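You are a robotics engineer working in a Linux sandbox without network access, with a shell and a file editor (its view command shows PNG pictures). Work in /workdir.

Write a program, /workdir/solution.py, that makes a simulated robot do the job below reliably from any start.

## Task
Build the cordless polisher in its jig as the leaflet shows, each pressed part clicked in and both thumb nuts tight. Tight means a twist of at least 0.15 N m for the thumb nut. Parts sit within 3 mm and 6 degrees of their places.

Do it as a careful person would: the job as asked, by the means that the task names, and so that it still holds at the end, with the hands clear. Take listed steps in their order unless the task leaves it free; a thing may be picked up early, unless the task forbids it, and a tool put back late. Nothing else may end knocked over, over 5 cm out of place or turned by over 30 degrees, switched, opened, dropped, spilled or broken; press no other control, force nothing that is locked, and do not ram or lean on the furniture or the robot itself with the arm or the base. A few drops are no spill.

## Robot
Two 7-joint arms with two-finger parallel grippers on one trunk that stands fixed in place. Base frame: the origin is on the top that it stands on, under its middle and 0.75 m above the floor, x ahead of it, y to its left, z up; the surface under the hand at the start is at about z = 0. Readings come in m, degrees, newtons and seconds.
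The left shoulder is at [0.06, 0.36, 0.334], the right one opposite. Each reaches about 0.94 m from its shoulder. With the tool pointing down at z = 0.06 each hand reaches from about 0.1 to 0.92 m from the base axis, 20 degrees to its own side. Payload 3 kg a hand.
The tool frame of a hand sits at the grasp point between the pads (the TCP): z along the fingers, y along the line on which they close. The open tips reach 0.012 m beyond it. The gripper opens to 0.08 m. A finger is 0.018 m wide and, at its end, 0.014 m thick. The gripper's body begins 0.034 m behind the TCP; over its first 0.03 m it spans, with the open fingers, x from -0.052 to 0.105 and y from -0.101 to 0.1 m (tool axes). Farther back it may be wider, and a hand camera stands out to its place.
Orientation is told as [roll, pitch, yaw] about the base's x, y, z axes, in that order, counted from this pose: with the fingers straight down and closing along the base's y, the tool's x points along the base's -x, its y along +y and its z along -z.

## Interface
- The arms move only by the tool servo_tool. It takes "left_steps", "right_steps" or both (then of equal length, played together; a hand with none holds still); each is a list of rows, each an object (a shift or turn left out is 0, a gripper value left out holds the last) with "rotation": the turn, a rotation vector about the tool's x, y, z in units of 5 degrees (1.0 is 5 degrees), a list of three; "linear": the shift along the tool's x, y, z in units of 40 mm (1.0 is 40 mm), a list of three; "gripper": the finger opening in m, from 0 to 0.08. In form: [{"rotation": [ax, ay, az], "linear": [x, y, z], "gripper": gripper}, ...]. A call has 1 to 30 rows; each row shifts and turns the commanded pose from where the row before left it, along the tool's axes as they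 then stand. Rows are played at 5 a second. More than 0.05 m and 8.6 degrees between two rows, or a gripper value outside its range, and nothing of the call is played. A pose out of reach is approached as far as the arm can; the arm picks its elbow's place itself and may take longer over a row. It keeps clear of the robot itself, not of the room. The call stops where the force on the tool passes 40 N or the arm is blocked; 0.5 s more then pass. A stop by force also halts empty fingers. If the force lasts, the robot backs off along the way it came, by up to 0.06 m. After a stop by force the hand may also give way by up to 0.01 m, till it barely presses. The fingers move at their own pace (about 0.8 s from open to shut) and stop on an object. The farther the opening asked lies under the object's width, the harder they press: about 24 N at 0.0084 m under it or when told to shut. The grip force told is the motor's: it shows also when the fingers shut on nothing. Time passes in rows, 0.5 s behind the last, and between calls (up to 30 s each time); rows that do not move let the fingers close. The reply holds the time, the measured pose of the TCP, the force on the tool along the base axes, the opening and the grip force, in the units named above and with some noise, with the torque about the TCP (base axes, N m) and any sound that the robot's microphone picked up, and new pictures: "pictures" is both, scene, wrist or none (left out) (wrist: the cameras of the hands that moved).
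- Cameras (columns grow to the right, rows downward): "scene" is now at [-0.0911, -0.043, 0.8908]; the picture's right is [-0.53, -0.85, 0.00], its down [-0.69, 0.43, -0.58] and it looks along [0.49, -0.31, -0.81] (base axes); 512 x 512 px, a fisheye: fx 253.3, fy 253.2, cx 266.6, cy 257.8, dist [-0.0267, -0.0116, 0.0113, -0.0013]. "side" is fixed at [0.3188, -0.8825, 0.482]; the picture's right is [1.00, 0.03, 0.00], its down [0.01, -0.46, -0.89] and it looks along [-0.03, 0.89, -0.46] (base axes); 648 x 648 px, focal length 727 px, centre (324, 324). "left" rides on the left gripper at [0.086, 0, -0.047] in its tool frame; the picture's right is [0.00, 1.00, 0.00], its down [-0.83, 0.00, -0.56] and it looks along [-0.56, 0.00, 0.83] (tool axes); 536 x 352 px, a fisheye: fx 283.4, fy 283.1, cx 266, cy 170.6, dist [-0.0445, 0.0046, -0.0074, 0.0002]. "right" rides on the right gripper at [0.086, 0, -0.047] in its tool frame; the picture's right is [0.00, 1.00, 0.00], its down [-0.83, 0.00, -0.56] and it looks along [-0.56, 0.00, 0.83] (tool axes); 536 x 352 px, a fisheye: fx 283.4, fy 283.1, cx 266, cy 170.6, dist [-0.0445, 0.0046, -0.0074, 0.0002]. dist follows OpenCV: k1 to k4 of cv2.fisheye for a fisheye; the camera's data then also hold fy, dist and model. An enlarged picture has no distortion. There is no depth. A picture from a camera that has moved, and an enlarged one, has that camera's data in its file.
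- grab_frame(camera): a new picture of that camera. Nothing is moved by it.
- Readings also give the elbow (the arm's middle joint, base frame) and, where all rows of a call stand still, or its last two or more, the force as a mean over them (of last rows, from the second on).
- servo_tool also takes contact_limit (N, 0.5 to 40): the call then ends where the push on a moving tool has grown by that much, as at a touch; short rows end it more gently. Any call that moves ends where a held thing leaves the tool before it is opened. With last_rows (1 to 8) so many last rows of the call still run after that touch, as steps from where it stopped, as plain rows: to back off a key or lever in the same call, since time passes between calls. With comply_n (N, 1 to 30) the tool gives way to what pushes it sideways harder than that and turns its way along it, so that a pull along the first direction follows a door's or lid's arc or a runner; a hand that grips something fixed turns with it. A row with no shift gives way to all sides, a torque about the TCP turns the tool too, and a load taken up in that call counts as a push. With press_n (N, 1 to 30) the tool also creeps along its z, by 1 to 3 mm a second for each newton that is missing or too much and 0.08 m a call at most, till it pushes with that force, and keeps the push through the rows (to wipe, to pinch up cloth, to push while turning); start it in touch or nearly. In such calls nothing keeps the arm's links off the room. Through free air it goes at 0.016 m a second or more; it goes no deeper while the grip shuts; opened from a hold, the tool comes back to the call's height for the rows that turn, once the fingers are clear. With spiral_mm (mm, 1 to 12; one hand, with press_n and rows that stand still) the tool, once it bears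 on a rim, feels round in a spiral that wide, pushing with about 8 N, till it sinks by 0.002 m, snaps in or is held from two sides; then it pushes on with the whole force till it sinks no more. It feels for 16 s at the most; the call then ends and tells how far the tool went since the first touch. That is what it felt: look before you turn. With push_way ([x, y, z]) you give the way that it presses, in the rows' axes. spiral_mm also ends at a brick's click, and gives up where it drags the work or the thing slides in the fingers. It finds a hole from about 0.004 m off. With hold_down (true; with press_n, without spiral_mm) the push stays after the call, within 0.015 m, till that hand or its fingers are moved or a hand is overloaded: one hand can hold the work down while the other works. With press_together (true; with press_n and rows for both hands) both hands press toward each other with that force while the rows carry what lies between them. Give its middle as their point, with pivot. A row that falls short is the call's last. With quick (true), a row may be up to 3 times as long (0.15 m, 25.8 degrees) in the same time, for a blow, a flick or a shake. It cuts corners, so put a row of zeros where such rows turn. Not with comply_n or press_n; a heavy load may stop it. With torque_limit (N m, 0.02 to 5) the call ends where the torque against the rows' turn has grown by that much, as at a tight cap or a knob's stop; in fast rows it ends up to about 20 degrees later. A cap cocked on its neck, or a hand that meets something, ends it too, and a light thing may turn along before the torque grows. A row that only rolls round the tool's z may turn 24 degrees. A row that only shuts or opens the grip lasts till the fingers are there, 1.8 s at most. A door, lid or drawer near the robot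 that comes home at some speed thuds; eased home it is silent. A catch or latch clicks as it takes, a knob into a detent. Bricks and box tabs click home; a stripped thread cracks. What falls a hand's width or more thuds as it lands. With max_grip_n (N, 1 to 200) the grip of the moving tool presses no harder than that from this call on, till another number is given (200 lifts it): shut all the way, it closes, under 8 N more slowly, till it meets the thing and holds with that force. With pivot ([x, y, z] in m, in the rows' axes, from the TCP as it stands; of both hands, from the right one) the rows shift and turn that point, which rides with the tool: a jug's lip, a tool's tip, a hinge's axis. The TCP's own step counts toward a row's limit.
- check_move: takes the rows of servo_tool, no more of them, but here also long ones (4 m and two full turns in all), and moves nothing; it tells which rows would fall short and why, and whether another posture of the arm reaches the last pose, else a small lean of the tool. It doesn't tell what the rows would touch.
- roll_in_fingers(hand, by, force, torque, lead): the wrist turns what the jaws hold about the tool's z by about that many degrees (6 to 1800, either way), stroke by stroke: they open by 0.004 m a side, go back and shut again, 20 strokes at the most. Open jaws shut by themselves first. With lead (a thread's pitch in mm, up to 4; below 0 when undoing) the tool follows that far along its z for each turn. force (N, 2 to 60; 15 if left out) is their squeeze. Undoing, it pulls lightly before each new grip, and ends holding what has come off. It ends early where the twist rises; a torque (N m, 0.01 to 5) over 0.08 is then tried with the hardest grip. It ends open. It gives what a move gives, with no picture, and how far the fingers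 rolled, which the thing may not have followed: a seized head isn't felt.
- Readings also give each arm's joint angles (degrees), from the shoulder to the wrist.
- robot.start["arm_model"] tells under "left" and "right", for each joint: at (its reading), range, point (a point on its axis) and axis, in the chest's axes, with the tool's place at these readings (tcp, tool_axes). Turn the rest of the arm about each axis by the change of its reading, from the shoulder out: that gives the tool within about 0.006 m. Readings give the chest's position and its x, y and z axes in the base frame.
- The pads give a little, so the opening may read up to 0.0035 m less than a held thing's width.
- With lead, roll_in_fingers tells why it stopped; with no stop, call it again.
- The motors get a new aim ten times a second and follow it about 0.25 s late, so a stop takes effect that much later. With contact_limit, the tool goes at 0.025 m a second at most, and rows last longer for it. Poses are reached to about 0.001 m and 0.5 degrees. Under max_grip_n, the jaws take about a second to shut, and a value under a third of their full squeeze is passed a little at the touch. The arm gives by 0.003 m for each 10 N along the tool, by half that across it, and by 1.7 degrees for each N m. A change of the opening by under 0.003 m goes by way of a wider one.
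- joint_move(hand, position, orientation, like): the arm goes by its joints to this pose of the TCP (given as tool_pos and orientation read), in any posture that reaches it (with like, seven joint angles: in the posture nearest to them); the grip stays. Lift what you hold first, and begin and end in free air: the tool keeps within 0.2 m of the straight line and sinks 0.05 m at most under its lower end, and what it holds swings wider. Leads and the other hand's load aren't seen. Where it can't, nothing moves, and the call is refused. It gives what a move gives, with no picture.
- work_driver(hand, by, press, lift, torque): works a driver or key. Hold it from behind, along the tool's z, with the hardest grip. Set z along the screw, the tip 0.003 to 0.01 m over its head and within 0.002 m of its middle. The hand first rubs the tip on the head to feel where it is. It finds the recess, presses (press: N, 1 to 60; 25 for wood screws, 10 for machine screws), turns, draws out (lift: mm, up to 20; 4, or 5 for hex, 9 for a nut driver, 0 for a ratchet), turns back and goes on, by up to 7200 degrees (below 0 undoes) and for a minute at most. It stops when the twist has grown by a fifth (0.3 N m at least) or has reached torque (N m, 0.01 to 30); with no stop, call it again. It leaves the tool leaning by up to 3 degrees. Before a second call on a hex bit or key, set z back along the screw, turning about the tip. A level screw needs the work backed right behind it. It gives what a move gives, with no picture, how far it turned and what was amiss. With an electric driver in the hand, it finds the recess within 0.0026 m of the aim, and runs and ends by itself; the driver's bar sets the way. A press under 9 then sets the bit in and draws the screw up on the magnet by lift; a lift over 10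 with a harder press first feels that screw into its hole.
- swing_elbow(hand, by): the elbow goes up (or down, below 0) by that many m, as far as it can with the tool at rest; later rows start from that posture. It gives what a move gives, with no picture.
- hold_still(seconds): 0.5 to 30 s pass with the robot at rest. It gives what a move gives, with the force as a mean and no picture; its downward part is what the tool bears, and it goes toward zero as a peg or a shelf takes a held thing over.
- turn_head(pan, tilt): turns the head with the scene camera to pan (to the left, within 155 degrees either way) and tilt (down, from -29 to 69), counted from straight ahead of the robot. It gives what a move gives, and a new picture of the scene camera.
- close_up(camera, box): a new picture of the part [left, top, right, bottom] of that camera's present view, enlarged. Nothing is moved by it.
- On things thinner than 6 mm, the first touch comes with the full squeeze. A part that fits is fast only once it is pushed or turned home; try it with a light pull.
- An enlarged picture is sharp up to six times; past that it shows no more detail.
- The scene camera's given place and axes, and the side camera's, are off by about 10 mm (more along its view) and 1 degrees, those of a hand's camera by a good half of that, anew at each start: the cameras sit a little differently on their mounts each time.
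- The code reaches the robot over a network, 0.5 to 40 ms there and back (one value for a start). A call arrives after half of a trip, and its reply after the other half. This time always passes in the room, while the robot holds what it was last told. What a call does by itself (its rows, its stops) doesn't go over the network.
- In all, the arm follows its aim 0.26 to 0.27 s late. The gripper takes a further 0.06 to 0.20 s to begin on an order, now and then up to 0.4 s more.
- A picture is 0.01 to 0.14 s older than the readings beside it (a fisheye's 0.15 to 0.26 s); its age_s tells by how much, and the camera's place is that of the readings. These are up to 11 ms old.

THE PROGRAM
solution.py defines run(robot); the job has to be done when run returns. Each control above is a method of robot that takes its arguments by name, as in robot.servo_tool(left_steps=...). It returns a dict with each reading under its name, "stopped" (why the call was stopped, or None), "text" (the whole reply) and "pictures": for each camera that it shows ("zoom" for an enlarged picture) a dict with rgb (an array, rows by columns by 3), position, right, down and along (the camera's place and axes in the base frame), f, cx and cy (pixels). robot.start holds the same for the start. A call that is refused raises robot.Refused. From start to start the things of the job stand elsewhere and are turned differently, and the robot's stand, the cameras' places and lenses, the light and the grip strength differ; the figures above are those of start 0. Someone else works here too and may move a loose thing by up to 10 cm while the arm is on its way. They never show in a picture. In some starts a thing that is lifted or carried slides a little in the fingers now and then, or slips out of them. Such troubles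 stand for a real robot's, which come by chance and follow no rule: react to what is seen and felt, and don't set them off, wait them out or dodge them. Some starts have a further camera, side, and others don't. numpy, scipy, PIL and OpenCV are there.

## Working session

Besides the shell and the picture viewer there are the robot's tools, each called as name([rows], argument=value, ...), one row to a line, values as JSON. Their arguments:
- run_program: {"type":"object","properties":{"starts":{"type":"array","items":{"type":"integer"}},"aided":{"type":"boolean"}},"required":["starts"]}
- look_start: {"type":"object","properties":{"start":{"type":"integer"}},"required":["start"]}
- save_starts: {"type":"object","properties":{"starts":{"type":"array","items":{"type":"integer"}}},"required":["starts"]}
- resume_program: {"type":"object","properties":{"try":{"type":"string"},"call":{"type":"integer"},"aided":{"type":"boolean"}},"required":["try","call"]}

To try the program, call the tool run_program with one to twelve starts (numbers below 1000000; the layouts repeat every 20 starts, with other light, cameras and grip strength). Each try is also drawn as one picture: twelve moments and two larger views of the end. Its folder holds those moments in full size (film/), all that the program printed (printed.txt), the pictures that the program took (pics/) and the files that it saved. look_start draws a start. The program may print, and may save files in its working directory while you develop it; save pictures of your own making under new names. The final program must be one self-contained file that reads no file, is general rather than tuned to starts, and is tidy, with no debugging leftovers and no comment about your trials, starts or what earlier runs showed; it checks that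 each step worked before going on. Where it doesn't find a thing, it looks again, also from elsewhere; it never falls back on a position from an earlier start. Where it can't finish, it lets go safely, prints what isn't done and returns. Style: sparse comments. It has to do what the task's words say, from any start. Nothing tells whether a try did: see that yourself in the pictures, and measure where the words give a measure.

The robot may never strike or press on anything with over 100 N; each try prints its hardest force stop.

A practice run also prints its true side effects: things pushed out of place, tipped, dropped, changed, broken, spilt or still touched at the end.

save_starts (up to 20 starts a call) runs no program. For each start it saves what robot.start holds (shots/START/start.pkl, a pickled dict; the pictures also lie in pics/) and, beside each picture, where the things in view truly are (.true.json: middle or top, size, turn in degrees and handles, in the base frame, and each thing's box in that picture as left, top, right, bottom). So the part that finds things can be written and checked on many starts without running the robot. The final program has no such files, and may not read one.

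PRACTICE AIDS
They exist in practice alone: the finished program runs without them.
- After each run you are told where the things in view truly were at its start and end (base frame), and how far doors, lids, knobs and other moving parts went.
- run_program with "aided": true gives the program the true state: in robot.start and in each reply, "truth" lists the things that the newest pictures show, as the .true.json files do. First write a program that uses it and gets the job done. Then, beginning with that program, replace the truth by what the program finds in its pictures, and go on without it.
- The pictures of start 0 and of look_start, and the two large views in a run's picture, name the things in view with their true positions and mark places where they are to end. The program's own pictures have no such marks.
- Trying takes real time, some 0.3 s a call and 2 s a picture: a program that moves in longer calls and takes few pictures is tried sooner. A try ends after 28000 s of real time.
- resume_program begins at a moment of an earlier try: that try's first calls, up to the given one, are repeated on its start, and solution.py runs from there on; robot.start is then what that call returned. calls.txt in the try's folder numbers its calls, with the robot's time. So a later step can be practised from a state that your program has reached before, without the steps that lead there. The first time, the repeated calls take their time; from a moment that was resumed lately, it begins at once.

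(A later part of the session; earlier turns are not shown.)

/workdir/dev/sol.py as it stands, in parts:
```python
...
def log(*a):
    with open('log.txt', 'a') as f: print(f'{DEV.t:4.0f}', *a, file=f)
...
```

run_program(starts=[0,1,3,4,5,6,7,8,9,10,11,12], aided=true)

```text
start 0: the program ran to its end; ended at 235 s after 276 calls; force stops 0; side effects: none; picture: runs/053_start0/film.png
truly, at the start (base frame, m): ball bearing middle [0.307, 0.155, 0.012], turned -90.0 degrees; spindle bush middle [0.227, 0.215, 0.012], turned -90.0 degrees; motor middle [0.227, 0.285, 0.017], turned -90.0 degrees; battery pack middle [0.302, 0.355, 0.016], turned -90.0 degrees; top shell middle [0.316, -0.327, 0.018], turned -90.0 degrees; balance ring middle [0.227, 0.355, 0.012], turned -90.0 degrees; geared spindle middle [0.232, 0.155, 0.035], turned -90.0 degrees; speed control middle [0.307, 0.215, 0.028], turned -90.0 degrees; switch middle [0.307, 0.27, 0.028], turned -90.0 degrees; thumb nut middle [0.227, -0.21, 0.012], turned -90.0 degrees; thumb nut middle [0.227, -0.265, 0.012], turned -90.0 degrees; speed wheel middle [0.209, 0.06, 0.012], turned -90.0 degrees; power button middle [0.209, -0.12, 0.012], turned -90.0 degrees; backing plate middle [0.23, -0.345, 0.02], turned -90.0 degrees; polishing pad middle [0.23, -0.43, 0.017], turned -90.0 degrees; white helmet right vent slider middle [0.702, -0.182, 0.246], slid to -0.0 (shut 0.0, open 0.009)
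truly, at the end (base frame, m): ball bearing middle [0.272, 0.08, 0.016], turned 46.0 degrees; spindle bush middle [0.227, 0.215, 0.012], turned -90.0 degrees; motor middle [0.227, 0.285, 0.017], turned -90.0 degrees; battery pack middle [0.302, 0.355, 0.016], turned -90.0 degrees; top shell middle [0.316, -0.327, 0.018], turned -90.0 degrees; balance ring middle [0.227, 0.355, 0.012], turned -90.0 degrees; geared spindle middle [0.272, 0.08, 0.039], turned -120.0 degrees; speed control middle [0.307, 0.215, 0.028], turned -90.0 degrees; switch middle [0.272, -0.057, 0.032], turned -90.0 degrees; thumb nut middle [0.227, -0.21, 0.012], turned -90.0 degrees; thumb nut middle [0.227, -0.265, 0.012], turned -90.0 degrees; speed wheel middle [0.209, 0.06, 0.012], turned -90.0 degrees; power button middle [0.272, -0.057, 0.051], turned 177.0 degrees; backing plate middle [0.272, 0.08, 0.07], turned -45.0 degrees; polishing pad middle [0.272, 0.08, 0.089], turned -31.0 degrees; polisher housing middle [0.272, -0.03, 0.03], turned -90.0 degrees
truly, parts that move: white helmet right vent slider slides from 0 (shut) to 9 (open) mm: -0 at the start, -0 to -0 on the way, -0 at the end

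start 1: the program ran to its end; ended at 245 s after 265 calls; force stops 0; side effects: none; picture: runs/053_start1/film.png
truly, at the start (base frame, m): ball bearing middle [0.307, 0.155, 0.012], turned -90.0 degrees; spindle bush middle [0.227, 0.215, 0.012], turned -90.0 degrees; motor middle [0.227, 0.285, 0.017], turned -90.0 degrees; battery pack middle [0.302, 0.355, 0.016], turned -90.0 degrees; top shell middle [0.316, -0.327, 0.018], turned -90.0 degrees; balance ring middle [0.227, 0.355, 0.012], turned -90.0 degrees; geared spindle middle [0.232, 0.155, 0.035], turned -90.0 degrees; speed control middle [0.307, 0.215, 0.028], turned -90.0 degrees; switch middle [0.307, 0.27, 0.028], turned -90.0 degrees; thumb nut middle [0.227, -0.21, 0.012], turned -90.0 degrees; thumb nut middle [0.227, -0.265, 0.012], turned -90.0 degrees; speed wheel middle [0.209, 0.06, 0.012], turned -90.0 degrees; power button middle [0.209, -0.12, 0.012], turned -90.0 degrees; backing plate middle [0.23, -0.345, 0.02], turned -90.0 degrees; polishing pad middle [0.23, -0.43, 0.017], turned -90.0 degrees; white helmet right vent slider middle [0.702, -0.182, 0.246], slid to -0.0 (shut 0.0, open 0.009)
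truly, at the end (base frame, m): ball bearing middle [0.272, 0.079, 0.016], turned 52.0 degrees; spindle bush middle [0.227, 0.215, 0.012], turned -90.0 degrees; motor middle [0.227, 0.285, 0.017], turned -90.0 degrees; battery pack middle [0.302, 0.355, 0.016], turned -90.0 degrees; top shell middle [0.316, -0.327, 0.018], turned -90.0 degrees; balance ring middle [0.227, 0.355, 0.012], turned -90.0 degrees; geared spindle middle [0.272, 0.079, 0.039], turned -120.0 degrees; speed control middle [0.307, 0.215, 0.028], turned -90.0 degrees; switch middle [0.272, -0.058, 0.032], turned -90.0 degrees; thumb nut middle [0.227, -0.21, 0.012], turned -90.0 degrees; thumb nut middle [0.227, -0.265, 0.012], turned -90.0 degrees; speed wheel middle [0.209, 0.06, 0.012], turned -90.0 degrees; power button middle [0.272, -0.058, 0.051], turned -18.0 degrees; backing plate middle [0.272, 0.079, 0.07], turned 16.0 degrees; polishing pad middle [0.272, 0.079, 0.089], turned -31.0 degrees; polisher housing middle [0.272, -0.031, 0.03], turned -90.0 degrees
truly, parts that move: white helmet right vent slider slides from 0 (shut) to 9 (open) mm: -0 at the start, -0 to -0 on the way, -0 at the end

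start 3: the program ran to its end; ended at 217 s after 257 calls; force stops 0; side effects: none; picture: runs/053_start3/film.png
truly, at the start (base frame, m): ball bearing middle [0.307, 0.155, 0.012], turned -90.0 degrees; spindle bush middle [0.227, 0.215, 0.012], turned -90.0 degrees; motor middle [0.227, 0.285, 0.017], turned -90.0 degrees; battery pack middle [0.302, 0.355, 0.016], turned -90.0 degrees; top shell middle [0.316, -0.327, 0.018], turned -90.0 degrees; balance ring middle [0.227, 0.355, 0.012], turned -90.0 degrees; geared spindle middle [0.232, 0.155, 0.035], turned -90.0 degrees; speed control middle [0.307, 0.215, 0.028], turned -90.0 degrees; switch middle [0.307, 0.27, 0.028], turned -90.0 degrees; thumb nut middle [0.227, -0.21, 0.012], turned -90.0 degrees; thumb nut middle [0.227, -0.265, 0.012], turned -90.0 degrees; speed wheel middle [0.209, 0.06, 0.012], turned -90.0 degrees; power button middle [0.209, -0.12, 0.012], turned -90.0 degrees; backing plate middle [0.23, -0.345, 0.02], turned -90.0 degrees; polishing pad middle [0.23, -0.43, 0.017], turned -90.0 degrees; white helmet right vent slider middle [0.702, -0.182, 0.246], slid to -0.0 (shut 0.0, open 0.009)
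truly, at the end (base frame, m): ball bearing middle [0.272, 0.079, 0.016], turned 49.0 degrees; spindle bush middle [0.227, 0.215, 0.012], turned -90.0 degrees; motor middle [0.227, 0.285, 0.017], turned -90.0 degrees; battery pack middle [0.302, 0.355, 0.016], turned -90.0 degrees; top shell middle [0.316, -0.327, 0.018], turned -90.0 degrees; balance ring middle [0.227, 0.355, 0.012], turned -90.0 degrees; geared spindle middle [0.271, 0.08, 0.039], turned -120.0 degrees; speed control middle [0.307, 0.215, 0.028], turned -90.0 degrees; switch middle [0.271, -0.057, 0.032], turned -90.0 degrees; thumb nut middle [0.227, -0.21, 0.012], turned -90.0 degrees; thumb nut middle [0.227, -0.265, 0.012], turned -90.0 degrees; speed wheel middle [0.209, 0.06, 0.012], turned -90.0 degrees; power button middle [0.271, -0.057, 0.051], turned -10.0 degrees; backing plate middle [0.271, 0.08, 0.07], turned -46.0 degrees; polishing pad middle [0.271, 0.08, 0.089], turned -32.0 degrees; polisher housing middle [0.271, -0.03, 0.03], turned -90.0 degrees
truly, parts that move: white helmet right vent slider slides from 0 (shut) to 9 (open) mm: -0 at the start, -0 to -0 on the way, -0 at the end

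start 4: the program ran to its end; ended at 261 s after 290 calls; force stops 0; side effects: none; picture: runs/053_start4/film.png
truly, at the start (base frame, m): ball bearing middle [0.307, 0.155, 0.012], turned -90.0 degrees; spindle bush middle [0.227, 0.215, 0.012], turned -90.0 degrees; motor middle [0.227, 0.285, 0.017], turned -90.0 degrees; battery pack middle [0.302, 0.355, 0.016], turned -90.0 degrees; top shell middle [0.316, -0.327, 0.018], turned -90.0 degrees; balance ring middle [0.227, 0.355, 0.012], turned -90.0 degrees; geared spindle middle [0.232, 0.155, 0.035], turned -90.0 degrees; speed control middle [0.307, 0.215, 0.028], turned -90.0 degrees; switch middle [0.307, 0.27, 0.028], turned -90.0 degrees; thumb nut middle [0.227, -0.21, 0.012], turned -90.0 degrees; thumb nut middle [0.227, -0.265, 0.012], turned -90.0 degrees; speed wheel middle [0.209, 0.06, 0.012], turned -90.0 degrees; power button middle [0.209, -0.12, 0.012], turned -90.0 degrees; backing plate middle [0.23, -0.345, 0.02], turned -90.0 degrees; polishing pad middle [0.23, -0.43, 0.017], turned -90.0 degrees; white helmet right vent slider middle [0.702, -0.182, 0.246], slid to -0.0 (shut 0.0, open 0.009)
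truly, at the end (base frame, m): ball bearing middle [0.272, 0.08, 0.016], turned 51.0 degrees; spindle bush middle [0.227, 0.215, 0.012], turned -90.0 degrees; motor middle [0.227, 0.285, 0.017], turned -90.0 degrees; battery pack middle [0.302, 0.355, 0.016], turned -90.0 degrees; top shell middle [0.316, -0.327, 0.018], turned -90.0 degrees; balance ring middle [0.227, 0.355, 0.012], turned -90.0 degrees; geared spindle middle [0.272, 0.08, 0.039], turned -120.0 degrees; speed control middle [0.307, 0.215, 0.028], turned -90.0 degrees; switch middle [0.272, -0.057, 0.032], turned -90.0 degrees; thumb nut middle [0.227, -0.21, 0.012], turned -90.0 degrees; thumb nut middle [0.227, -0.265, 0.012], turned -90.0 degrees; speed wheel middle [0.209, 0.06, 0.012], turned -90.0 degrees; power button middle [0.272, -0.057, 0.051], turned -16.0 degrees; backing plate middle [0.272, 0.08, 0.07], turned -44.0 degrees; polishing pad middle [0.272, 0.08, 0.088], turned -32.0 degrees; polisher housing middle [0.272, -0.03, 0.03], turned -90.0 degrees
truly, parts that move: white helmet right vent slider slides from 0 (shut) to 9 (open) mm: -0 at the start, -0 to -0 on the way, -0 at the end

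start 5: the program ran to its end; ended at 242 s after 281 calls; force stops 0; side effects: none; picture: runs/053_start5/film.png
truly, at the start (base frame, m): ball bearing middle [0.307, 0.155, 0.012], turned -90.0 degrees; spindle bush middle [0.227, 0.215, 0.012], turned -90.0 degrees; motor middle [0.227, 0.285, 0.017], turned -90.0 degrees; battery pack middle [0.302, 0.355, 0.016], turned -90.0 degrees; top shell middle [0.316, -0.327, 0.018], turned -90.0 degrees; balance ring middle [0.227, 0.355, 0.012], turned -90.0 degrees; geared spindle middle [0.232, 0.155, 0.035], turned -90.0 degrees; speed control middle [0.307, 0.215, 0.028], turned -90.0 degrees; switch middle [0.307, 0.27, 0.028], turned -90.0 degrees; thumb nut middle [0.227, -0.21, 0.012], turned -90.0 degrees; thumb nut middle [0.227, -0.265, 0.012], turned -90.0 degrees; speed wheel middle [0.209, 0.06, 0.012], turned -90.0 degrees; power button middle [0.209, -0.12, 0.012], turned -90.0 degrees; backing plate middle [0.23, -0.345, 0.02], turned -90.0 degrees; polishing pad middle [0.23, -0.43, 0.017], turned -90.0 degrees; red helmet right vent slider middle [0.643, 0.419, 0.207], slid to -0.0 (shut 0.0, open 0.009)
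truly, at the end (base frame, m): ball bearing middle [0.271, 0.08, 0.016], turned 49.0 degrees; spindle bush middle [0.227, 0.215, 0.012], turned -90.0 degrees; motor middle [0.227, 0.285, 0.017], turned -90.0 degrees; battery pack middle [0.302, 0.355, 0.016], turned -90.0 degrees; top shell middle [0.316, -0.327, 0.018], turned -90.0 degrees; balance ring middle [0.227, 0.355, 0.012], turned -90.0 degrees; geared spindle middle [0.272, 0.08, 0.039], turned -120.0 degrees; speed control middle [0.307, 0.215, 0.028], turned -90.0 degrees; switch middle [0.272, -0.057, 0.032], turned -90.0 degrees; thumb nut middle [0.227, -0.21, 0.012], turned -90.0 degrees; thumb nut middle [0.227, -0.265, 0.012], turned -90.0 degrees; speed wheel middle [0.209, 0.06, 0.012], turned -90.0 degrees; power button middle [0.272, -0.057, 0.051], turned -5.0 degrees; backing plate middle [0.272, 0.08, 0.07], turned -43.0 degrees; polishing pad middle [0.272, 0.08, 0.089], turned -10.0 degrees; polisher housing middle [0.272, -0.03, 0.03], turned -90.0 degrees
truly, parts that move: red helmet right vent slider slides from 0 (shut) to 9 (open) mm: -0 at the start, -0 to -0 on the way, -0 at the end; white helmet right vent slider slides from 0 (shut) to 9 (open) mm: -0 at the start, -0 to -0 on the way, -0 at the end

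start 6: the program ran to its end; ended at 221 s after 258 calls; force stops 0; side effects: none; picture: runs/053_start6/film.png
truly, at the start (base frame, m): ball bearing middle [0.307, 0.155, 0.012], turned -90.0 degrees; spindle bush middle [0.227, 0.215, 0.012], turned -90.0 degrees; motor middle [0.227, 0.285, 0.017], turned -90.0 degrees; battery pack middle [0.302, 0.355, 0.016], turned -90.0 degrees; top shell middle [0.316, -0.327, 0.018], turned -90.0 degrees; balance ring middle [0.227, 0.355, 0.012], turned -90.0 degrees; geared spindle middle [0.232, 0.155, 0.035], turned -90.0 degrees; speed control middle [0.307, 0.215, 0.028], turned -90.0 degrees; switch middle [0.307, 0.27, 0.028], turned -90.0 degrees; thumb nut middle [0.227, -0.21, 0.012], turned -90.0 degrees; thumb nut middle [0.227, -0.265, 0.012], turned -90.0 degrees; speed wheel middle [0.209, 0.06, 0.012], turned -90.0 degrees; power button middle [0.209, -0.12, 0.012], turned -90.0 degrees; backing plate middle [0.23, -0.345, 0.02], turned -90.0 degrees; polishing pad middle [0.23, -0.43, 0.017], turned -90.0 degrees; white helmet right vent slider middle [0.702, -0.182, 0.246], slid to -0.0 (shut 0.0, open 0.009)
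truly, at the end (base frame, m): ball bearing middle [0.272, 0.079, 0.016], turned 45.0 degrees; spindle bush middle [0.227, 0.215, 0.012], turned -90.0 degrees; motor middle [0.227, 0.285, 0.017], turned -90.0 degrees; battery pack middle [0.302, 0.355, 0.016], turned -90.0 degrees; top shell middle [0.316, -0.327, 0.018], turned -90.0 degrees; balance ring middle [0.227, 0.355, 0.012], turned -90.0 degrees; geared spindle middle [0.272, 0.08, 0.039], turned -121.0 degrees; speed control middle [0.307, 0.215, 0.028], turned -90.0 degrees; switch middle [0.272, -0.057, 0.032], turned -90.0 degrees; thumb nut middle [0.227, -0.21, 0.012], turned -90.0 degrees; thumb nut middle [0.227, -0.265, 0.012], turned -90.0 degrees; speed wheel middle [0.209, 0.06, 0.012], turned -90.0 degrees; power button middle [0.272, -0.057, 0.051], turned -15.0 degrees; backing plate middle [0.272, 0.08, 0.07], turned -41.0 degrees; polishing pad middle [0.272, 0.08, 0.089], turned -31.0 degrees; polisher housing middle [0.272, -0.03, 0.03], turned -90.0 degrees
truly, parts that move: white helmet right vent slider slides from 0 (shut) to 9 (open) mm: -0 at the start, -0 to -0 on the way, -0 at the end

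start 7: the program ran to its end; ended at 234 s after 281 calls; force stops 0; side effects: none; picture: runs/053_start7/film.png
truly, at the start (base frame, m): ball bearing middle [0.307, 0.155, 0.012], turned -90.0 degrees; spindle bush middle [0.227, 0.215, 0.012], turned -90.0 degrees; motor middle [0.227, 0.285, 0.017], turned -90.0 degrees; battery pack middle [0.302, 0.355, 0.016], turned -90.0 degrees; top shell middle [0.316, -0.327, 0.018], turned -90.0 degrees; balance ring middle [0.227, 0.355, 0.012], turned -90.0 degrees; geared spindle middle [0.232, 0.155, 0.035], turned -90.0 degrees; speed control middle [0.307, 0.215, 0.028], turned -90.0 degrees; switch middle [0.307, 0.27, 0.028], turned -90.0 degrees; thumb nut middle [0.227, -0.21, 0.012], turned -90.0 degrees; thumb nut middle [0.227, -0.265, 0.012], turned -90.0 degrees; speed wheel middle [0.209, 0.06, 0.012], turned -90.0 degrees; power button middle [0.209, -0.12, 0.012], turned -90.0 degrees; backing plate middle [0.23, -0.345, 0.02], turned -90.0 degrees; polishing pad middle [0.23, -0.43, 0.017], turned -90.0 degrees; white helmet right vent slider middle [0.702, -0.182, 0.246], slid to -0.0 (shut 0.0, open 0.009)
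truly, at the end (base frame, m): ball bearing middle [0.272, 0.08, 0.016], turned 46.0 degrees; spindle bush middle [0.227, 0.215, 0.012], turned -90.0 degrees; motor middle [0.227, 0.285, 0.017], turned -90.0 degrees; battery pack middle [0.302, 0.355, 0.016], turned -90.0 degrees; top shell middle [0.316, -0.327, 0.018], turned -90.0 degrees; balance ring middle [0.227, 0.355, 0.012], turned -90.0 degrees; geared spindle middle [0.272, 0.08, 0.039], turned -120.0 degrees; speed control middle [0.307, 0.215, 0.028], turned -90.0 degrees; switch middle [0.272, -0.057, 0.032], turned -90.0 degrees; thumb nut middle [0.227, -0.21, 0.012], turned -90.0 degrees; thumb nut middle [0.227, -0.265, 0.012], turned -90.0 degrees; speed wheel middle [0.209, 0.06, 0.012], turned -90.0 degrees; power button middle [0.272, -0.057, 0.051], turned -13.0 degrees; backing plate middle [0.272, 0.08, 0.07], turned -30.0 degrees; polishing pad middle [0.272, 0.08, 0.088], turned -32.0 degrees; polisher housing middle [0.272, -0.03, 0.03], turned -90.0 degrees
truly, parts that move: white helmet right vent slider slides from 0 (shut) to 9 (open) mm: -0 at the start, -0 to -0 on the way, -0 at the end

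start 8: the program ran to its end; ended at 254 s after 276 calls; force stops 0; side effects: none; picture: runs/053_start8/film.png
truly, at the start (base frame, m): ball bearing middle [0.307, 0.155, 0.012], turned -90.0 degrees; spindle bush middle [0.227, 0.215, 0.012], turned -90.0 degrees; motor middle [0.227, 0.285, 0.017], turned -90.0 degrees; battery pack middle [0.302, 0.355, 0.016], turned -90.0 degrees; top shell middle [0.316, -0.327, 0.018], turned -90.0 degrees; balance ring middle [0.227, 0.355, 0.012], turned -90.0 degrees; geared spindle middle [0.232, 0.155, 0.035], turned -90.0 degrees; speed control middle [0.307, 0.215, 0.028], turned -90.0 degrees; switch middle [0.307, 0.27, 0.028], turned -90.0 degrees; thumb nut middle [0.227, -0.21, 0.012], turned -90.0 degrees; thumb nut middle [0.227, -0.265, 0.012], turned -90.0 degrees; speed wheel middle [0.209, 0.06, 0.012], turned -90.0 degrees; power button middle [0.209, -0.12, 0.012], turned -90.0 degrees; backing plate middle [0.23, -0.345, 0.02], turned -90.0 degrees; polishing pad middle [0.23, -0.43, 0.017], turned -90.0 degrees; white helmet right vent slider middle [0.702, -0.182, 0.246], slid to -0.0 (shut 0.0, open 0.009)
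truly, at the end (base frame, m): ball bearing middle [0.272, 0.08, 0.016], turned 38.0 degrees; spindle bush middle [0.227, 0.215, 0.012], turned -90.0 degrees; motor middle [0.227, 0.285, 0.017], turned -90.0 degrees; battery pack middle [0.302, 0.355, 0.016], turned -90.0 degrees; top shell middle [0.316, -0.327, 0.018], turned -90.0 degrees; balance ring middle [0.227, 0.355, 0.012], turned -90.0 degrees; geared spindle middle [0.272, 0.08, 0.039], turned -121.0 degrees; speed control middle [0.307, 0.215, 0.028], turned -90.0 degrees; switch middle [0.272, -0.057, 0.032], turned -90.0 degrees; thumb nut middle [0.227, -0.21, 0.012], turned -90.0 degrees; thumb nut middle [0.227, -0.265, 0.012], turned -90.0 degrees; speed wheel middle [0.209, 0.06, 0.012], turned -90.0 degrees; power button middle [0.272, -0.057, 0.051], turned -22.0 degrees; backing plate middle [0.272, 0.08, 0.07], turned -45.0 degrees; polishing pad middle [0.272, 0.08, 0.088], turned -31.0 degrees; polisher housing middle [0.272, -0.03, 0.03], turned -90.0 degrees
truly, parts that move: white helmet right vent slider slides from 0 (shut) to 9 (open) mm: -0 at the start, -0 to -0 on the way, -0 at the end

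start 9: the program ran to its end; ended at 247 s after 272 calls; force stops 0; side effects: none; picture: runs/053_start9/film.png
truly, at the start (base frame, m): ball bearing middle [0.307, 0.155, 0.012], turned -90.0 degrees; spindle bush middle [0.227, 0.215, 0.012], turned -90.0 degrees; motor middle [0.227, 0.285, 0.017], turned -90.0 degrees; battery pack middle [0.302, 0.355, 0.016], turned -90.0 degrees; top shell middle [0.316, -0.327, 0.018], turned -90.0 degrees; balance ring middle [0.227, 0.355, 0.012], turned -90.0 degrees; geared spindle middle [0.232, 0.155, 0.035], turned -90.0 degrees; speed control middle [0.307, 0.215, 0.028], turned -90.0 degrees; switch middle [0.307, 0.27, 0.028], turned -90.0 degrees; thumb nut middle [0.227, -0.21, 0.012], turned -90.0 degrees; thumb nut middle [0.227, -0.265, 0.012], turned -90.0 degrees; speed wheel middle [0.209, 0.06, 0.012], turned -90.0 degrees; power button middle [0.209, -0.12, 0.012], turned -90.0 degrees; backing plate middle [0.23, -0.345, 0.02], turned -90.0 degrees; polishing pad middle [0.23, -0.43, 0.017], turned -90.0 degrees; white helmet right vent slider middle [0.702, -0.182, 0.246], slid to -0.0 (shut 0.0, open 0.009)
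truly, at the end (base frame, m): ball bearing middle [0.272, 0.081, 0.016], turned 45.0 degrees; spindle bush middle [0.227, 0.215, 0.012], turned -90.0 degrees; motor middle [0.227, 0.285, 0.017], turned -90.0 degrees; battery pack middle [0.302, 0.355, 0.016], turned -90.0 degrees; top shell middle [0.316, -0.327, 0.018], turned -90.0 degrees; balance ring middle [0.227, 0.355, 0.012], turned -90.0 degrees; geared spindle middle [0.272, 0.081, 0.039], turned -121.0 degrees; speed control middle [0.307, 0.215, 0.028], turned -90.0 degrees; switch middle [0.272, -0.056, 0.032], turned -90.0 degrees; thumb nut middle [0.227, -0.21, 0.012], turned -90.0 degrees; thumb nut middle [0.227, -0.265, 0.012], turned -90.0 degrees; speed wheel middle [0.209, 0.06, 0.012], turned -90.0 degrees; power button middle [0.272, -0.056, 0.051], turned -12.0 degrees; backing plate middle [0.272, 0.081, 0.07], turned -45.0 degrees; polishing pad middle [0.272, 0.081, 0.089], turned -31.0 degrees; polisher housing middle [0.272, -0.029, 0.03], turned -90.0 degrees
truly, parts that move: white helmet right vent slider slides from 0 (shut) to 9 (open) mm: -0 at the start, -0 to -0 on the way, -0 at the end

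start 10: the program ran to its end; ended at 200 s after 242 calls; force stops 0; side effects: none; picture: runs/053_start10/film.png
truly, at the start (base frame, m): ball bearing middle [0.307, 0.155, 0.012], turned -90.0 degrees; spindle bush middle [0.227, 0.215, 0.012], turned -90.0 degrees; motor middle [0.227, 0.285, 0.017], turned -90.0 degrees; battery pack middle [0.302, 0.355, 0.016], turned -90.0 degrees; top shell middle [0.316, -0.327, 0.018], turned -90.0 degrees; balance ring middle [0.227, 0.355, 0.012], turned -90.0 degrees; geared spindle middle [0.232, 0.155, 0.035], turned -90.0 degrees; speed control middle [0.307, 0.215, 0.028], turned -90.0 degrees; switch middle [0.307, 0.27, 0.028], turned -90.0 degrees; thumb nut middle [0.227, -0.21, 0.012], turned -90.0 degrees; thumb nut middle [0.227, -0.265, 0.012], turned -90.0 degrees; speed wheel middle [0.209, 0.06, 0.012], turned -90.0 degrees; power button middle [0.209, -0.12, 0.012], turned -90.0 degrees; backing plate middle [0.23, -0.345, 0.02], turned -90.0 degrees; polishing pad middle [0.23, -0.43, 0.017], turned -90.0 degrees; red helmet right vent slider middle [0.643, 0.419, 0.207], slid to -0.0 (shut 0.0, open 0.009)
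truly, at the end (base frame, m): ball bearing middle [0.272, 0.08, 0.016], turned 45.0 degrees; spindle bush middle [0.227, 0.215, 0.012], turned -90.0 degrees; motor middle [0.227, 0.285, 0.017], turned -90.0 degrees; battery pack middle [0.302, 0.355, 0.016], turned -90.0 degrees; top shell middle [0.316, -0.327, 0.018], turned -90.0 degrees; balance ring middle [0.227, 0.355, 0.012], turned -90.0 degrees; geared spindle middle [0.272, 0.08, 0.039], turned -120.0 degrees; speed control middle [0.307, 0.215, 0.028], turned -90.0 degrees; switch middle [0.272, -0.057, 0.032], turned -90.0 degrees; thumb nut middle [0.227, -0.21, 0.012], turned -90.0 degrees; thumb nut middle [0.227, -0.265, 0.012], turned -90.0 degrees; speed wheel middle [0.209, 0.06, 0.012], turned -90.0 degrees; power button middle [0.272, -0.057, 0.051], turned -16.0 degrees; backing plate middle [0.272, 0.08, 0.07], turned -41.0 degrees; polishing pad middle [0.272, 0.08, 0.088], turned -30.0 degrees; polisher housing middle [0.272, -0.03, 0.03], turned -90.0 degrees
truly, parts that move: red helmet right vent slider slides from 0 (shut) to 9 (open) mm: -0 at the start, -0 to -0 on the way, -0 at the end; white helmet right vent slider slides from 0 (shut) to 9 (open) mm: -0 at the start, -0 to -0 on the way, -0 at the end

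start 11: the program ran to its end; ended at 246 s after 291 calls; force stops 0; side effects: none; picture: runs/053_start11/film.png
truly, at the start (base frame, m): ball bearing middle [0.307, 0.155, 0.012], turned -90.0 degrees; spindle bush middle [0.227, 0.215, 0.012], turned -90.0 degrees; motor middle [0.227, 0.285, 0.017], turned -90.0 degrees; battery pack middle [0.302, 0.355, 0.016], turned -90.0 degrees; top shell middle [0.316, -0.327, 0.018], turned -90.0 degrees; balance ring middle [0.227, 0.355, 0.012], turned -90.0 degrees; geared spindle middle [0.232, 0.155, 0.035], turned -90.0 degrees; speed control middle [0.307, 0.215, 0.028], turned -90.0 degrees; switch middle [0.307, 0.27, 0.028], turned -90.0 degrees; thumb nut middle [0.227, -0.21, 0.012], turned -90.0 degrees; thumb nut middle [0.227, -0.265, 0.012], turned -90.0 degrees; speed wheel middle [0.209, 0.06, 0.012], turned -90.0 degrees; power button middle [0.209, -0.12, 0.012], turned -90.0 degrees; backing plate middle [0.23, -0.345, 0.02], turned -90.0 degrees; polishing pad middle [0.23, -0.43, 0.017], turned -90.0 degrees; red helmet right vent slider middle [0.643, 0.419, 0.207], slid to -0.0 (shut 0.0, open 0.009)
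truly, at the end (base frame, m): ball bearing middle [0.273, 0.081, 0.016], turned 45.0 degrees; spindle bush middle [0.227, 0.215, 0.012], turned -90.0 degrees; motor middle [0.227, 0.285, 0.017], turned -90.0 degrees; battery pack middle [0.302, 0.355, 0.016], turned -90.0 degrees; top shell middle [0.316, -0.327, 0.018], turned -90.0 degrees; balance ring middle [0.227, 0.355, 0.012], turned -90.0 degrees; geared spindle middle [0.272, 0.08, 0.039], turned -121.0 degrees; speed control middle [0.307, 0.215, 0.028], turned -90.0 degrees; switch middle [0.272, -0.057, 0.032], turned -90.0 degrees; thumb nut middle [0.227, -0.21, 0.012], turned -90.0 degrees; thumb nut middle [0.227, -0.265, 0.012], turned -90.0 degrees; speed wheel middle [0.209, 0.06, 0.012], turned -90.0 degrees; power button middle [0.272, -0.057, 0.051], turned -75.0 degrees; backing plate middle [0.272, 0.08, 0.07], turned -45.0 degrees; polishing pad middle [0.272, 0.08, 0.089], turned -32.0 degrees; polisher housing middle [0.272, -0.03, 0.03], turned -90.0 degrees
truly, parts that move: red helmet right vent slider slides from 0 (shut) to 9 (open) mm: -0 at the start, -0 to -0 on the way, -0 at the end; white helmet visor turns from 0 (shut) to 75 (open) degrees: -0 at the start, -0 to -0 on the way, -0 at the end; white helmet right vent slider slides from 0 (shut) to 9 (open) mm: -0 at the start, -0 to -0 on the way, -0 at the end

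start 12: the program ran to its end; ended at 230 s after 279 calls; force stops 0; side effects: none; picture: runs/053_start12/film.png
truly, at the start (base frame, m): ball bearing middle [0.307, 0.155, 0.012], turned -90.0 degrees; spindle bush middle [0.227, 0.215, 0.012], turned -90.0 degrees; motor middle [0.227, 0.285, 0.017], turned -90.0 degrees; battery pack middle [0.302, 0.355, 0.016], turned -90.0 degrees; top shell middle [0.316, -0.327, 0.018], turned -90.0 degrees; balance ring middle [0.227, 0.355, 0.012], turned -90.0 degrees; geared spindle middle [0.232, 0.155, 0.035], turned -90.0 degrees; speed control middle [0.307, 0.215, 0.028], turned -90.0 degrees; switch middle [0.307, 0.27, 0.028], turned -90.0 degrees; thumb nut middle [0.227, -0.21, 0.012], turned -90.0 degrees; thumb nut middle [0.227, -0.265, 0.012], turned -90.0 degrees; speed wheel middle [0.209, 0.06, 0.012], turned -90.0 degrees; power button middle [0.209, -0.12, 0.012], turned -90.0 degrees; backing plate middle [0.23, -0.345, 0.02], turned -90.0 degrees; polishing pad middle [0.23, -0.43, 0.017], turned -90.0 degrees; white helmet right vent slider middle [0.702, -0.182, 0.246], slid to -0.0 (shut 0.0, open 0.009)
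truly, at the end (base frame, m): ball bearing middle [0.272, 0.079, 0.016], turned 48.0 degrees; spindle bush middle [0.227, 0.215, 0.012], turned -90.0 degrees; motor middle [0.227, 0.285, 0.017], turned -90.0 degrees; battery pack middle [0.302, 0.355, 0.016], turned -90.0 degrees; top shell middle [0.316, -0.327, 0.018], turned -90.0 degrees; balance ring middle [0.227, 0.355, 0.012], turned -90.0 degrees; geared spindle middle [0.272, 0.079, 0.039], turned -120.0 degrees; speed control middle [0.307, 0.215, 0.028], turned -90.0 degrees; switch middle [0.272, -0.058, 0.032], turned -90.0 degrees; thumb nut middle [0.227, -0.21, 0.012], turned -90.0 degrees; thumb nut middle [0.227, -0.265, 0.012], turned -90.0 degrees; speed wheel middle [0.209, 0.06, 0.012], turned -90.0 degrees; power button middle [0.272, -0.058, 0.051], turned -17.0 degrees; backing plate middle [0.272, 0.079, 0.07], turned -44.0 degrees; polishing pad middle [0.272, 0.079, 0.089], turned -30.0 degrees; polisher housing middle [0.272, -0.031, 0.03], turned -90.0 degrees
truly, parts that move: white helmet right vent slider slides from 0 (shut) to 9 (open) mm: -0 at the start, -0 to -0 on the way, -0 at the end
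```

```bash
cd /workdir; for d in runs/053_*; do echo $d; grep -hE "thread|  tap |press pin|FAIL" $d/log.txt | cut -c1-110; done; sed -n '/== pow/,$p' runs/053_start1/log.txt | grep -E "home in|creep|thread|tap" | cut -c1-100
```

```text
runs/053_start0
 129    thread button [0. 0.] [0.06 0.01] -2.3 False []
 140    tap button 0 0.6 [ 0.  -0.6  0.8] ['snap']
 164    thread plate [0. 0.] [-0.12 -0.11] -2.2 False []
 175    tap plate 15 0.9 [ 0.2  0.  -0.1] ['snap']
 207    thread pad [0. 0.] [-0.18 -0.45] 0.0 False []
 218    thread pad [0. 0.] [ 0.32 -0.16] 0.2 False []
 234    tap pad 0 1.3 [-0.4 -0.4 -0.3] ['snap']
runs/053_start1
 139    thread button [0. 0.] [-0.06  0.  ] -2.3 False []
 155    tap button 0 0.7 [-0.2 -0.2  0.3] ['snap']
 195    thread plate [0. 0.] [-0.09  0.04] -1.8 False []
 204    tap plate 15 1.0 [-0.4  0.2  0. ] ['snap']
 233    thread pad [0. 0.] [ 0.  -0.1] -0.4 False []
 244    tap pad 15 0.9 [-0.1  0.  -0.5] ['snap']
runs/053_start10
 106    thread button [0. 0.] [0.01 0.29] -2.4 False []
 115    tap button 0 0.6 [-0.7 -0.4  1.9] ['snap']
 143    thread plate [0. 0.] [-0.11  0.14] -1.9 False []
 157    tap plate 15 0.6 [-0.5  0.2  0. ] ['snap']
 190    thread pad [0. 0.] [-0.44  0.04] -0.3 False []
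 200    tap pad 0 0.5 [ 0.5 -0.3  0.4] ['pop', 'snap']
runs/053_start11
 133    thread button [0. 0.] [-0.46  0.37] -2.6 False []
 150    tap button 0 0.8 [ 0.4  0.7 -0.6] ['snap']
 182    thread plate [0. 0.] [-0.55  0.2 ] -0.6 True []
 190    thread plate [0.25 0.  ] [ 0.25 -0.2 ] -1.9 False []
 200    tap plate 15 1.0 [-0.3 -0.2  0.5] ['snap']
 232    thread pad [0. 0.] [ 0.08 -0.23] -0.1 False []
 245    tap pad 15 0.9 [ 0.6 -1.4  0.2] ['snap']
runs/053_start12
 116    thread button [0. 0.] [-0.26  0.15] -2.7 False []
 129    tap button 0 0.7 [ 0.1 -0.8 -0.4] ['snap']
 156    thread plate [0. 0.] [-0.21 -0.16] -1.8 False []
 171    tap plate 15 0.7 [0.2 0.2 1.7] ['snap']
 205    thread pad [0. 0.] [-0.45  0.27] -0.6 False []
 216    thread pad [0. 0.] [0.1  0.17] -0.2 False []
 230    tap pad 0 1.0 [ 0.1 -0.6  0.1] ['snap']
runs/053_start3
 113    thread button [0. 0.] [0.07 0.23] -3.0 False []
 129    tap button 0 0.7 [-0.9  0.9  0.8] ['snap']
 154    thread plate [0. 0.] [ 0.03 -0.51] -2.2 False []
 170    tap plate 15 0.8 [ 0.7 -0.4 -0.6] ['snap']
 208    thread pad [0. 0.] [0.05 0.08] -0.1 False []
 216    tap pad 15 0.8 [-0.6 -0.2  1. ] ['snap']
runs/053_start4
 145    thread button [0. 0.] [-0.34  0.1 ] -1.7 False []
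 162    tap button 0 0.2 [0.  0.  2.5] ['pop', 'snap']
 190    thread plate [0. 0.] [-0.18  0.36] -1.6 False []
 206    tap plate 15 0.1 [-1.4  0.1  3.7] ['pop', 'snap']
 244    thread pad [0. 0.] [0.23 0.32] 0.2 False []
 260    tap pad 0 0.4 [0.7 0.2 1.1] ['snap']
runs/053_start5
 116    thread button [0. 0.] [-0.04 -0.03] -2.1 False []
 126    tap button 0 0.4 [-0.2  0.  -0.2] ['snap']
 156    thread plate [0. 0.] [-0.27  0.4 ] -1.4 True []
 162    thread plate [ 0.   -0.25] [-0.1  -0.26] -1.8 False []
 176    tap plate 15 0.9 [-0.8 -0.1 -0.3] ['snap']
 229    thread pad [0. 0.] [-0.32 -0.07] 0.0 False []
 241    tap pad 15 0.6 [-0.7  0.8  2.2] ['snap']
runs/053_start6
 119    thread button [0. 0.] [ 0.25 -0.03] -2.4 False []
 136    tap button 0 0.6 [ 0.  -0.1  1.1] ['snap']
 161    thread plate [0. 0.] [0.04 0.36] -1.5 False []
 176    tap plate 15 0.7 [-0.1  0.4  1.5] ['snap']
 208    thread pad [0. 0.] [-0.18  0.14] 0.0 False []
 221    tap pad 0 1.2 [ 0.2 -0.1  0. ] ['snap']
runs/053_start7
 117    thread button [0. 0.] [ 0.   -0.47] -2.1 False []
 131    tap button 0 0.5 [0.3 0.6 2.5] ['snap']
 179    thread plate [0. 0.] [-0.53  0.14] -2.2 False []
 188    tap plate 15 0.3 [-0.1 -0.1  0.1] ['pop', 'snap']
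 217    thread pad [0. 0.] [ 0.18 -0.17] -0.7 False []
 233    tap pad 15 0.5 [-0.5  0.2  2.1] ['snap']
runs/053_start8
 145    thread button [0. 0.] [ 0.13 -0.06] -2.6 False []
 160    tap button 0 0.5 [1.  1.1 0.1] ['snap']
 191    thread plate [0. 0.] [-0.46 -0.13] -1.2 False []
 200    tap plate 15 0.8 [-0.2  0.5 -0.6] ['snap']
 238    thread pad [0. 0.] [-0.01  0.07] 0.1 False []
 253    tap pad 0 0.4 [ 0.6 -0.1  0.4] ['pop', 'snap']
runs/053_start9
 141    thread button [0. 0.] [-0.28  0.23] -2.6 False []
 154    tap button 0 0.5 [-1.  -0.4  0.8] ['snap']
 182    thread plate [0. 0.] [0.52 0.03] -1.8 False []
 198    tap plate 15 1.0 [ 0.4 -0.3  0.1] ['snap']
 232    thread pad [0. 0.] [-0.31  0.21] 0.2 False []
 247    tap pad 15 1.1 [ 0.   0.5 -0.1] ['snap']
 136       home in [ 0.5  -0.76 -0.  ]
 137       home in [ 0.07  0.14 -0.2 ]
 138       creep [272.1 -57.2  68.1] [-0.5  0.4 -0.6]
 139       creep [272.  -57.5  67.1] [-0.1 -0.2  0.5]
 139       creep [272.  -57.5  66.2] [ 0.5 -0.9  0.9]
 139    thread button [0. 0.] [-0.06  0.  ] -2.3 False []
 147       home in [ 0.1 -0.4  0.4]
 149       home in [ 0.1 -0.4  0.4]
 150       home in [-0.3  0.5 -0.4]
 152       home in [ 0.1 -0.9 -0.3]
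 153       home in [-1.  -0.3  0.2]
 154       creep [271.2 -57.6  70.4] [ 0.4  1.  -1. ]
 155       creep [271.1 -57.3  69.1] [-0.2 -0.2  0.3]
 155    tap button 0 0.7 [-0.2 -0.2  0.3] ['snap']
 189       home in [0.36 0.91 0.2 ]
 190       home in [-0.44 -0.09  0.2 ]
 192       home in [1.06 0.41 0.1 ]
 193       home in [-0.34  0.11 -0.2 ]
 194       creep [271.5  80.3  87.8] [ 0.2  0.6 -0.6]
 195       creep [272.   80.4  86.6] [ 1.6 -0.8  0. ]
 195    thread plate [0. 0.] [-0.09  0.04] -1.8 False []
 203       home in [-0.2 -0.1  0.2]
 204       creep [272.2  94.7  91.3] [ 0.5 -0.2 -0.4]
 204       creep [272.2  94.6  90.2] [-0.4  0.2  0. ]
 204    tap plate 15 1.0 [-0.4  0.2  0. ] ['snap']
 228       home in [ 0.4 -0.1  0.6]
 229       home in [-0.4  0.2  0.5]
 231       home in [0.4 0.  0.3]
 232       home in [ 0.14  0.1  -0.2 ]
 233       creep [272.1  80.6 104.3] [0.2 0.4 0.4]
 233    thread pad [0. 0.] [ 0.  -0.1] -0.4 False []
 241       home in [ 0.58  0.8  -0.3 ]
 243       home in [-0.02 -0.2   0.2 ]
 244       creep [272.   94.7 113.3] [0.  0.4 0.9]
 244       creep [271.8  94.8 112.1] [-0.1  0.  -0.5]
 244    tap pad 15 0.9 [-0.1  0.  -0.5] ['snap']
```

```bash
cd /workdir; cat > /tmp/s2.py <<'E'
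import re,glob,sys,numpy as np
np.set_printoptions(precision=1,suppress=True)
for d in sorted(glob.glob(f'runs/{sys.argv[1]}_*')):
    c=[]; n=0
    for l in open(d+'/log.txt'):
        if 'home in' in l: c=[]; n+=1; h=l.split('home in')[1].strip()
        if 'creep' in l: c.append([float(x) for x in re.findall(r'-?\d+\.\d*',l)])
        if ' thread' in l: n=0
        if '  tap ' in l:
            w=l.split(); p=float(w[4]); c=np.array(c)
            print(d[-3:],w[2],w[3],'POP' if 'pop' in l else '   ',n,h,' '.join(f'({r[0]-c[0,0]:.1f},{r[1]-c[0,1]:.1f},{r[2]-c[-1,2]+p:.1f};{r[5]})' for r in c)); n=0
E
python /tmp/s2.py 053 | sort -k2,3
```

```text
rt0 button 0     1 [-0.2  0.1 -0.1] (0.0,0.0,2.5;0.1) (-0.2,0.0,0.6;0.8)
rt1 button 0     5 [-1.  -0.3  0.2] (0.0,0.0,2.0;-1.0) (-0.1,0.3,0.7;0.3)
rt3 button 0     5 [ 0.  -0.5  1. ] (0.0,0.0,2.5;-0.1) (-0.1,0.2,1.6;1.3) (0.0,-0.1,0.7;0.8)
rt4 button 0 POP 5 [-0.2  0.  -0.4] (0.0,0.0,2.0;-0.7) (-0.1,-0.3,0.2;2.5)
rt5 button 0     2 [0.  0.  0.2] (0.0,0.0,2.6;1.1) (-0.1,0.1,0.4;-0.2)
rt6 button 0     5 [-0.2  -0.08 -0.  ] (0.0,0.0,1.7;0.2) (0.2,0.0,0.6;1.1)
rt7 button 0     5 [ 0.1  0.  -0.7] (0.0,0.0,1.7;0.1) (-0.2,0.1,0.5;2.5)
rt8 button 0     5 [0.6  0.18 0.1 ] (0.0,0.0,2.0;0.1) (0.0,-0.1,0.5;0.1)
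rt9 button 0     3 [-0.28 -0.3  -0.1 ] (0.0,0.0,2.1;-0.4) (0.0,-0.1,0.5;0.8)
t10 button 0     1 [-0.1 -0.1  0.2] (0.0,0.0,2.6;0.0) (-0.5,-0.2,1.3;0.6) (-0.9,0.1,0.6;1.9)
t11 button 0     4 [ 0.2 -0.2  0.3] (0.0,0.0,1.9;-0.1) (0.1,0.0,0.8;-0.6)
t12 button 0     3 [ 0.1  -0.12 -0.2 ] (0.0,0.0,1.8;-0.1) (0.0,-0.3,0.7;-0.4)
rt0 pad 0     5 [-0.6   0.82  0.1 ] (0.0,0.0,2.8;-0.1) (0.2,-0.3,1.3;-0.3)
rt4 pad 0     5 [ 0.08 -0.1   0.3 ] (0.0,0.0,2.5;-0.1) (0.0,-0.4,1.4;1.9) (0.1,-0.5,0.4;1.1)
rt6 pad 0     3 [-0.1 -0.1  0.2] (0.0,0.0,2.5;0.2) (0.0,0.0,1.2;0.0)
rt8 pad 0 POP 5 [-0.4  0.2 -0.1] (0.0,0.0,2.0;0.2) (-0.2,-0.7,0.4;0.4)
t10 pad 0 POP 2 [ 0.08 -0.1   0.1 ] (0.0,0.0,2.0;-0.5) (0.4,-0.4,0.5;0.4)
t12 pad 0     5 [0.6 0.6 0.4] (0.0,0.0,2.3;0.3) (-0.6,0.4,1.0;0.1)
rt1 pad 15     2 [-0.02 -0.2   0.2 ] (0.0,0.0,2.1;0.9) (-0.2,0.1,0.9;-0.5)
rt3 pad 15     1 [-0.   0.1  0. ] (0.0,0.0,1.9;-0.4) (0.3,-0.2,0.8;1.0)
rt5 pad 15     3 [-0.12 -0.   -0.1 ] (0.0,0.0,2.1;0.5) (0.2,-0.2,0.6;2.2)
rt7 pad 15     5 [ 0.2  -0.02  0.5 ] (0.0,0.0,2.8;-0.8) (0.1,0.0,1.4;2.3) (0.5,0.7,0.5;2.1)
rt9 pad 15     5 [-0.2  -0.52  0.5 ] (0.0,0.0,2.6;-0.1) (0.0,0.1,1.1;-0.1)
t11 pad 15     3 [0.  0.2 0. ] (0.0,0.0,1.9;-0.8) (0.2,0.0,0.9;0.2)
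rt0 plate 15     3 [-0.    0.12 -0.2 ] (0.0,0.0,2.5;0.5) (0.2,-0.1,0.9;-0.1)
rt1 plate 15     1 [-0.2 -0.1  0.2] (0.0,0.0,2.1;-0.4) (0.0,-0.1,1.0;0.0)
rt3 plate 15     5 [0.  0.1 0. ] (0.0,0.0,2.5;0.0) (0.5,0.2,0.8;-0.6)
rt4 plate 15 POP 5 [0.1 0.1 0.2] (0.0,0.0,2.2;-0.2) (0.1,-0.3,1.5;2.2) (0.3,0.2,0.1;3.7)
rt5 plate 15     5 [-0.2 -0.5  0.1] (0.0,0.0,2.6;-0.5) (0.2,0.2,0.9;-0.3)
rt6 plate 15     5 [-0.41  0.06 -0.2 ] (0.0,0.0,1.8;0.5) (0.6,0.9,0.7;1.5)
rt7 plate 15 POP 1 [ 0.  -0.1 -0.1] (0.0,0.0,2.5;-0.4) (0.2,-0.2,1.7;0.2) (0.1,-0.2,0.3;0.1)
rt8 plate 15     1 [0.  0.  0.1] (0.0,0.0,2.3;0.0) (-0.1,-0.1,0.8;-0.6)
rt9 plate 15     5 [ 0.78  0.2  -0.  ] (0.0,0.0,2.0;0.2) (-0.3,-0.4,1.0;0.1)
t10 plate 15     5 [-0.2 -0.5 -0.1] (0.0,0.0,2.3;0.7) (0.0,0.3,0.6;0.0)
t11 plate 15     2 [ 0.  -0.1  0.2] (0.0,0.0,2.0;-0.6) (0.0,0.1,1.0;0.5)
t12 plate 15     5 [-0.2  0.1 -0.1] (0.0,0.0,2.5;0.0) (0.1,-0.1,0.7;1.7)
```

```bash
cd /workdir; for f in runs/0[23]*/log.txt; do sed -n '/== speed wheel/,/== balance/p' $f | grep -q "heard.*pop" && { echo $f; sed -n '/== speed wheel/,/== balance/p' $f | grep -E "heard|entry|seat|SPIRAL|TROUBLE|tamp" | cut -c1-120 | head -12; }; done; grep -n -A2 "'wheel': Shape\|'button': Shape" dev/p1_vision.py; grep -h "pop\|rock\|ROCK" runs/048_start3/log.txt | cut -c1-150 | head -20; grep -h "floor" runs/038*/log.txt | cut -c1-40
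```

```text
runs/033_start56/log.txt
 823    entry -4.7 4 False [-0.4  1.1 -0.5]
 825    *** heard: snap call 491
 825    seat 0.1 [-1.7  2.   5.2]
 827    *** heard: pop call 492
 835    tamp spindle 10 0.2 [-0.6 -0.1  1.3]
 840    *** heard: snap call 502
 840    tamp wheel 10 0.0 [-0.4  0.4  2.9]
 846    tamp button 10 -0.2 [-0.4 -0.1  2.7]
runs/038_start65/log.txt
 684    entry -1.1 4 True [-0.9  1.2 -0.2]
 685    entry -3.6 8 False [-0.3  0.4  0. ]
 688    *** heard: snap call 454
 688    seat 0.5 [-1.5  2.7  2. ]
 688    *** heard: pop call 455
 697    tamp spindle 10 -0.1 [-0.2 -0.9  1.8]
 702    tamp wheel 10 -0.4 [0.7 0.3 1.7]
 708    tamp button 10 -0.2 [0.6 1.3 1.8]
217:    'button': Shape([rod(8.4, 0.3, 12.4, 6.8, 1.5)], [circle(6.8, 12.4), circle(3.2, 0), circle(8.4, 0)],
218-                    [circle(8.2, 11)], band(1.5, 6.2, 12), 'red'),
219:    'wheel': Shape([rod(8, 0.2, 11, 7.05, 2.1)], [circle(3.2, 0)], [circle(7.5, 10.5)], band(1.5, 6, 11), 'yellow'),
220-    'ring': Shape([lathe((16, 0), (16, 12))], [circle(4.3, 12), circle(16, 12)], [circle(16, 12), circle(4.3, 12)],
221-                  band(6, 14.5, 12), 'grey', reversible=True),
 497    *** heard: pop call 8
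 497   twist -0.1 [-0.6  0.  -0.4] [ 0.   -0.01  0.01] ['pop']
 562    *** heard: pop call 67
 564   rock 2 0.6 [ 0.2 -0.6 -0.1] [ 0.01 -0.03  0.01] ['pop']
 565   rock 4 1.3 [-0.4 -3.2 -3.4] [-0.06 -0.02  0.02] 
 566    *** heard: pop call 70
 566   rock 6 1.2 [-0.3 -3.2 -0.2] [-0.08  0.05 -0.01] ['pop']
 568   rock 8 0.6 [-0.6 -8.8 -1. ] [-0.54  0.01  0.05] ['snap']
 569    *** heard: pop call 73
 569   up 2.2 [ 0.4 -4.8  2.7] [-0.01  0.05  0.  ] ['pop']
 571   rock -4 2.1 [-0.7  0.  -0.2] [ 0.05 -0.01  0.02] 
 572   rock -8 1.5 [-1.3  6.1  2.8] [0.1  0.03 0.  ] ['snap']
 574    *** heard: pop call 76
 574   lift 3.8 [ 0.1  0.1 -0.5] [ 0.02 -0.02  0.  ] ['pop']
  33    floor True 6.10 [-0.6  0.1 -0.1]
  34    floor True 6.30 [-0.9  0.1  0.3]
  32    floor True 6.00 [ 0.2  0.  -0.4]
  33    floor True 6.20 [-0.8  0.1 -0.1]
  33    floor True 6.10 [ 0.1  0.  -0.4]
  32    floor True 6.10 [-0.4  0.6  0.1]
  32    floor True 6.00 [0.2 0.5 0.1]
  32    floor True 6.00 [0.3 0.1 0.7]
  33    floor True 6.00 [-0.6 -0.3  1.3]
  33    floor True 6.10 [ 0.7 -0.4  0.1]
  32    floor True 6.00 [0.5 0.1 1.1]
  31    floor True 6.00 [0.  0.2 0.3]
```

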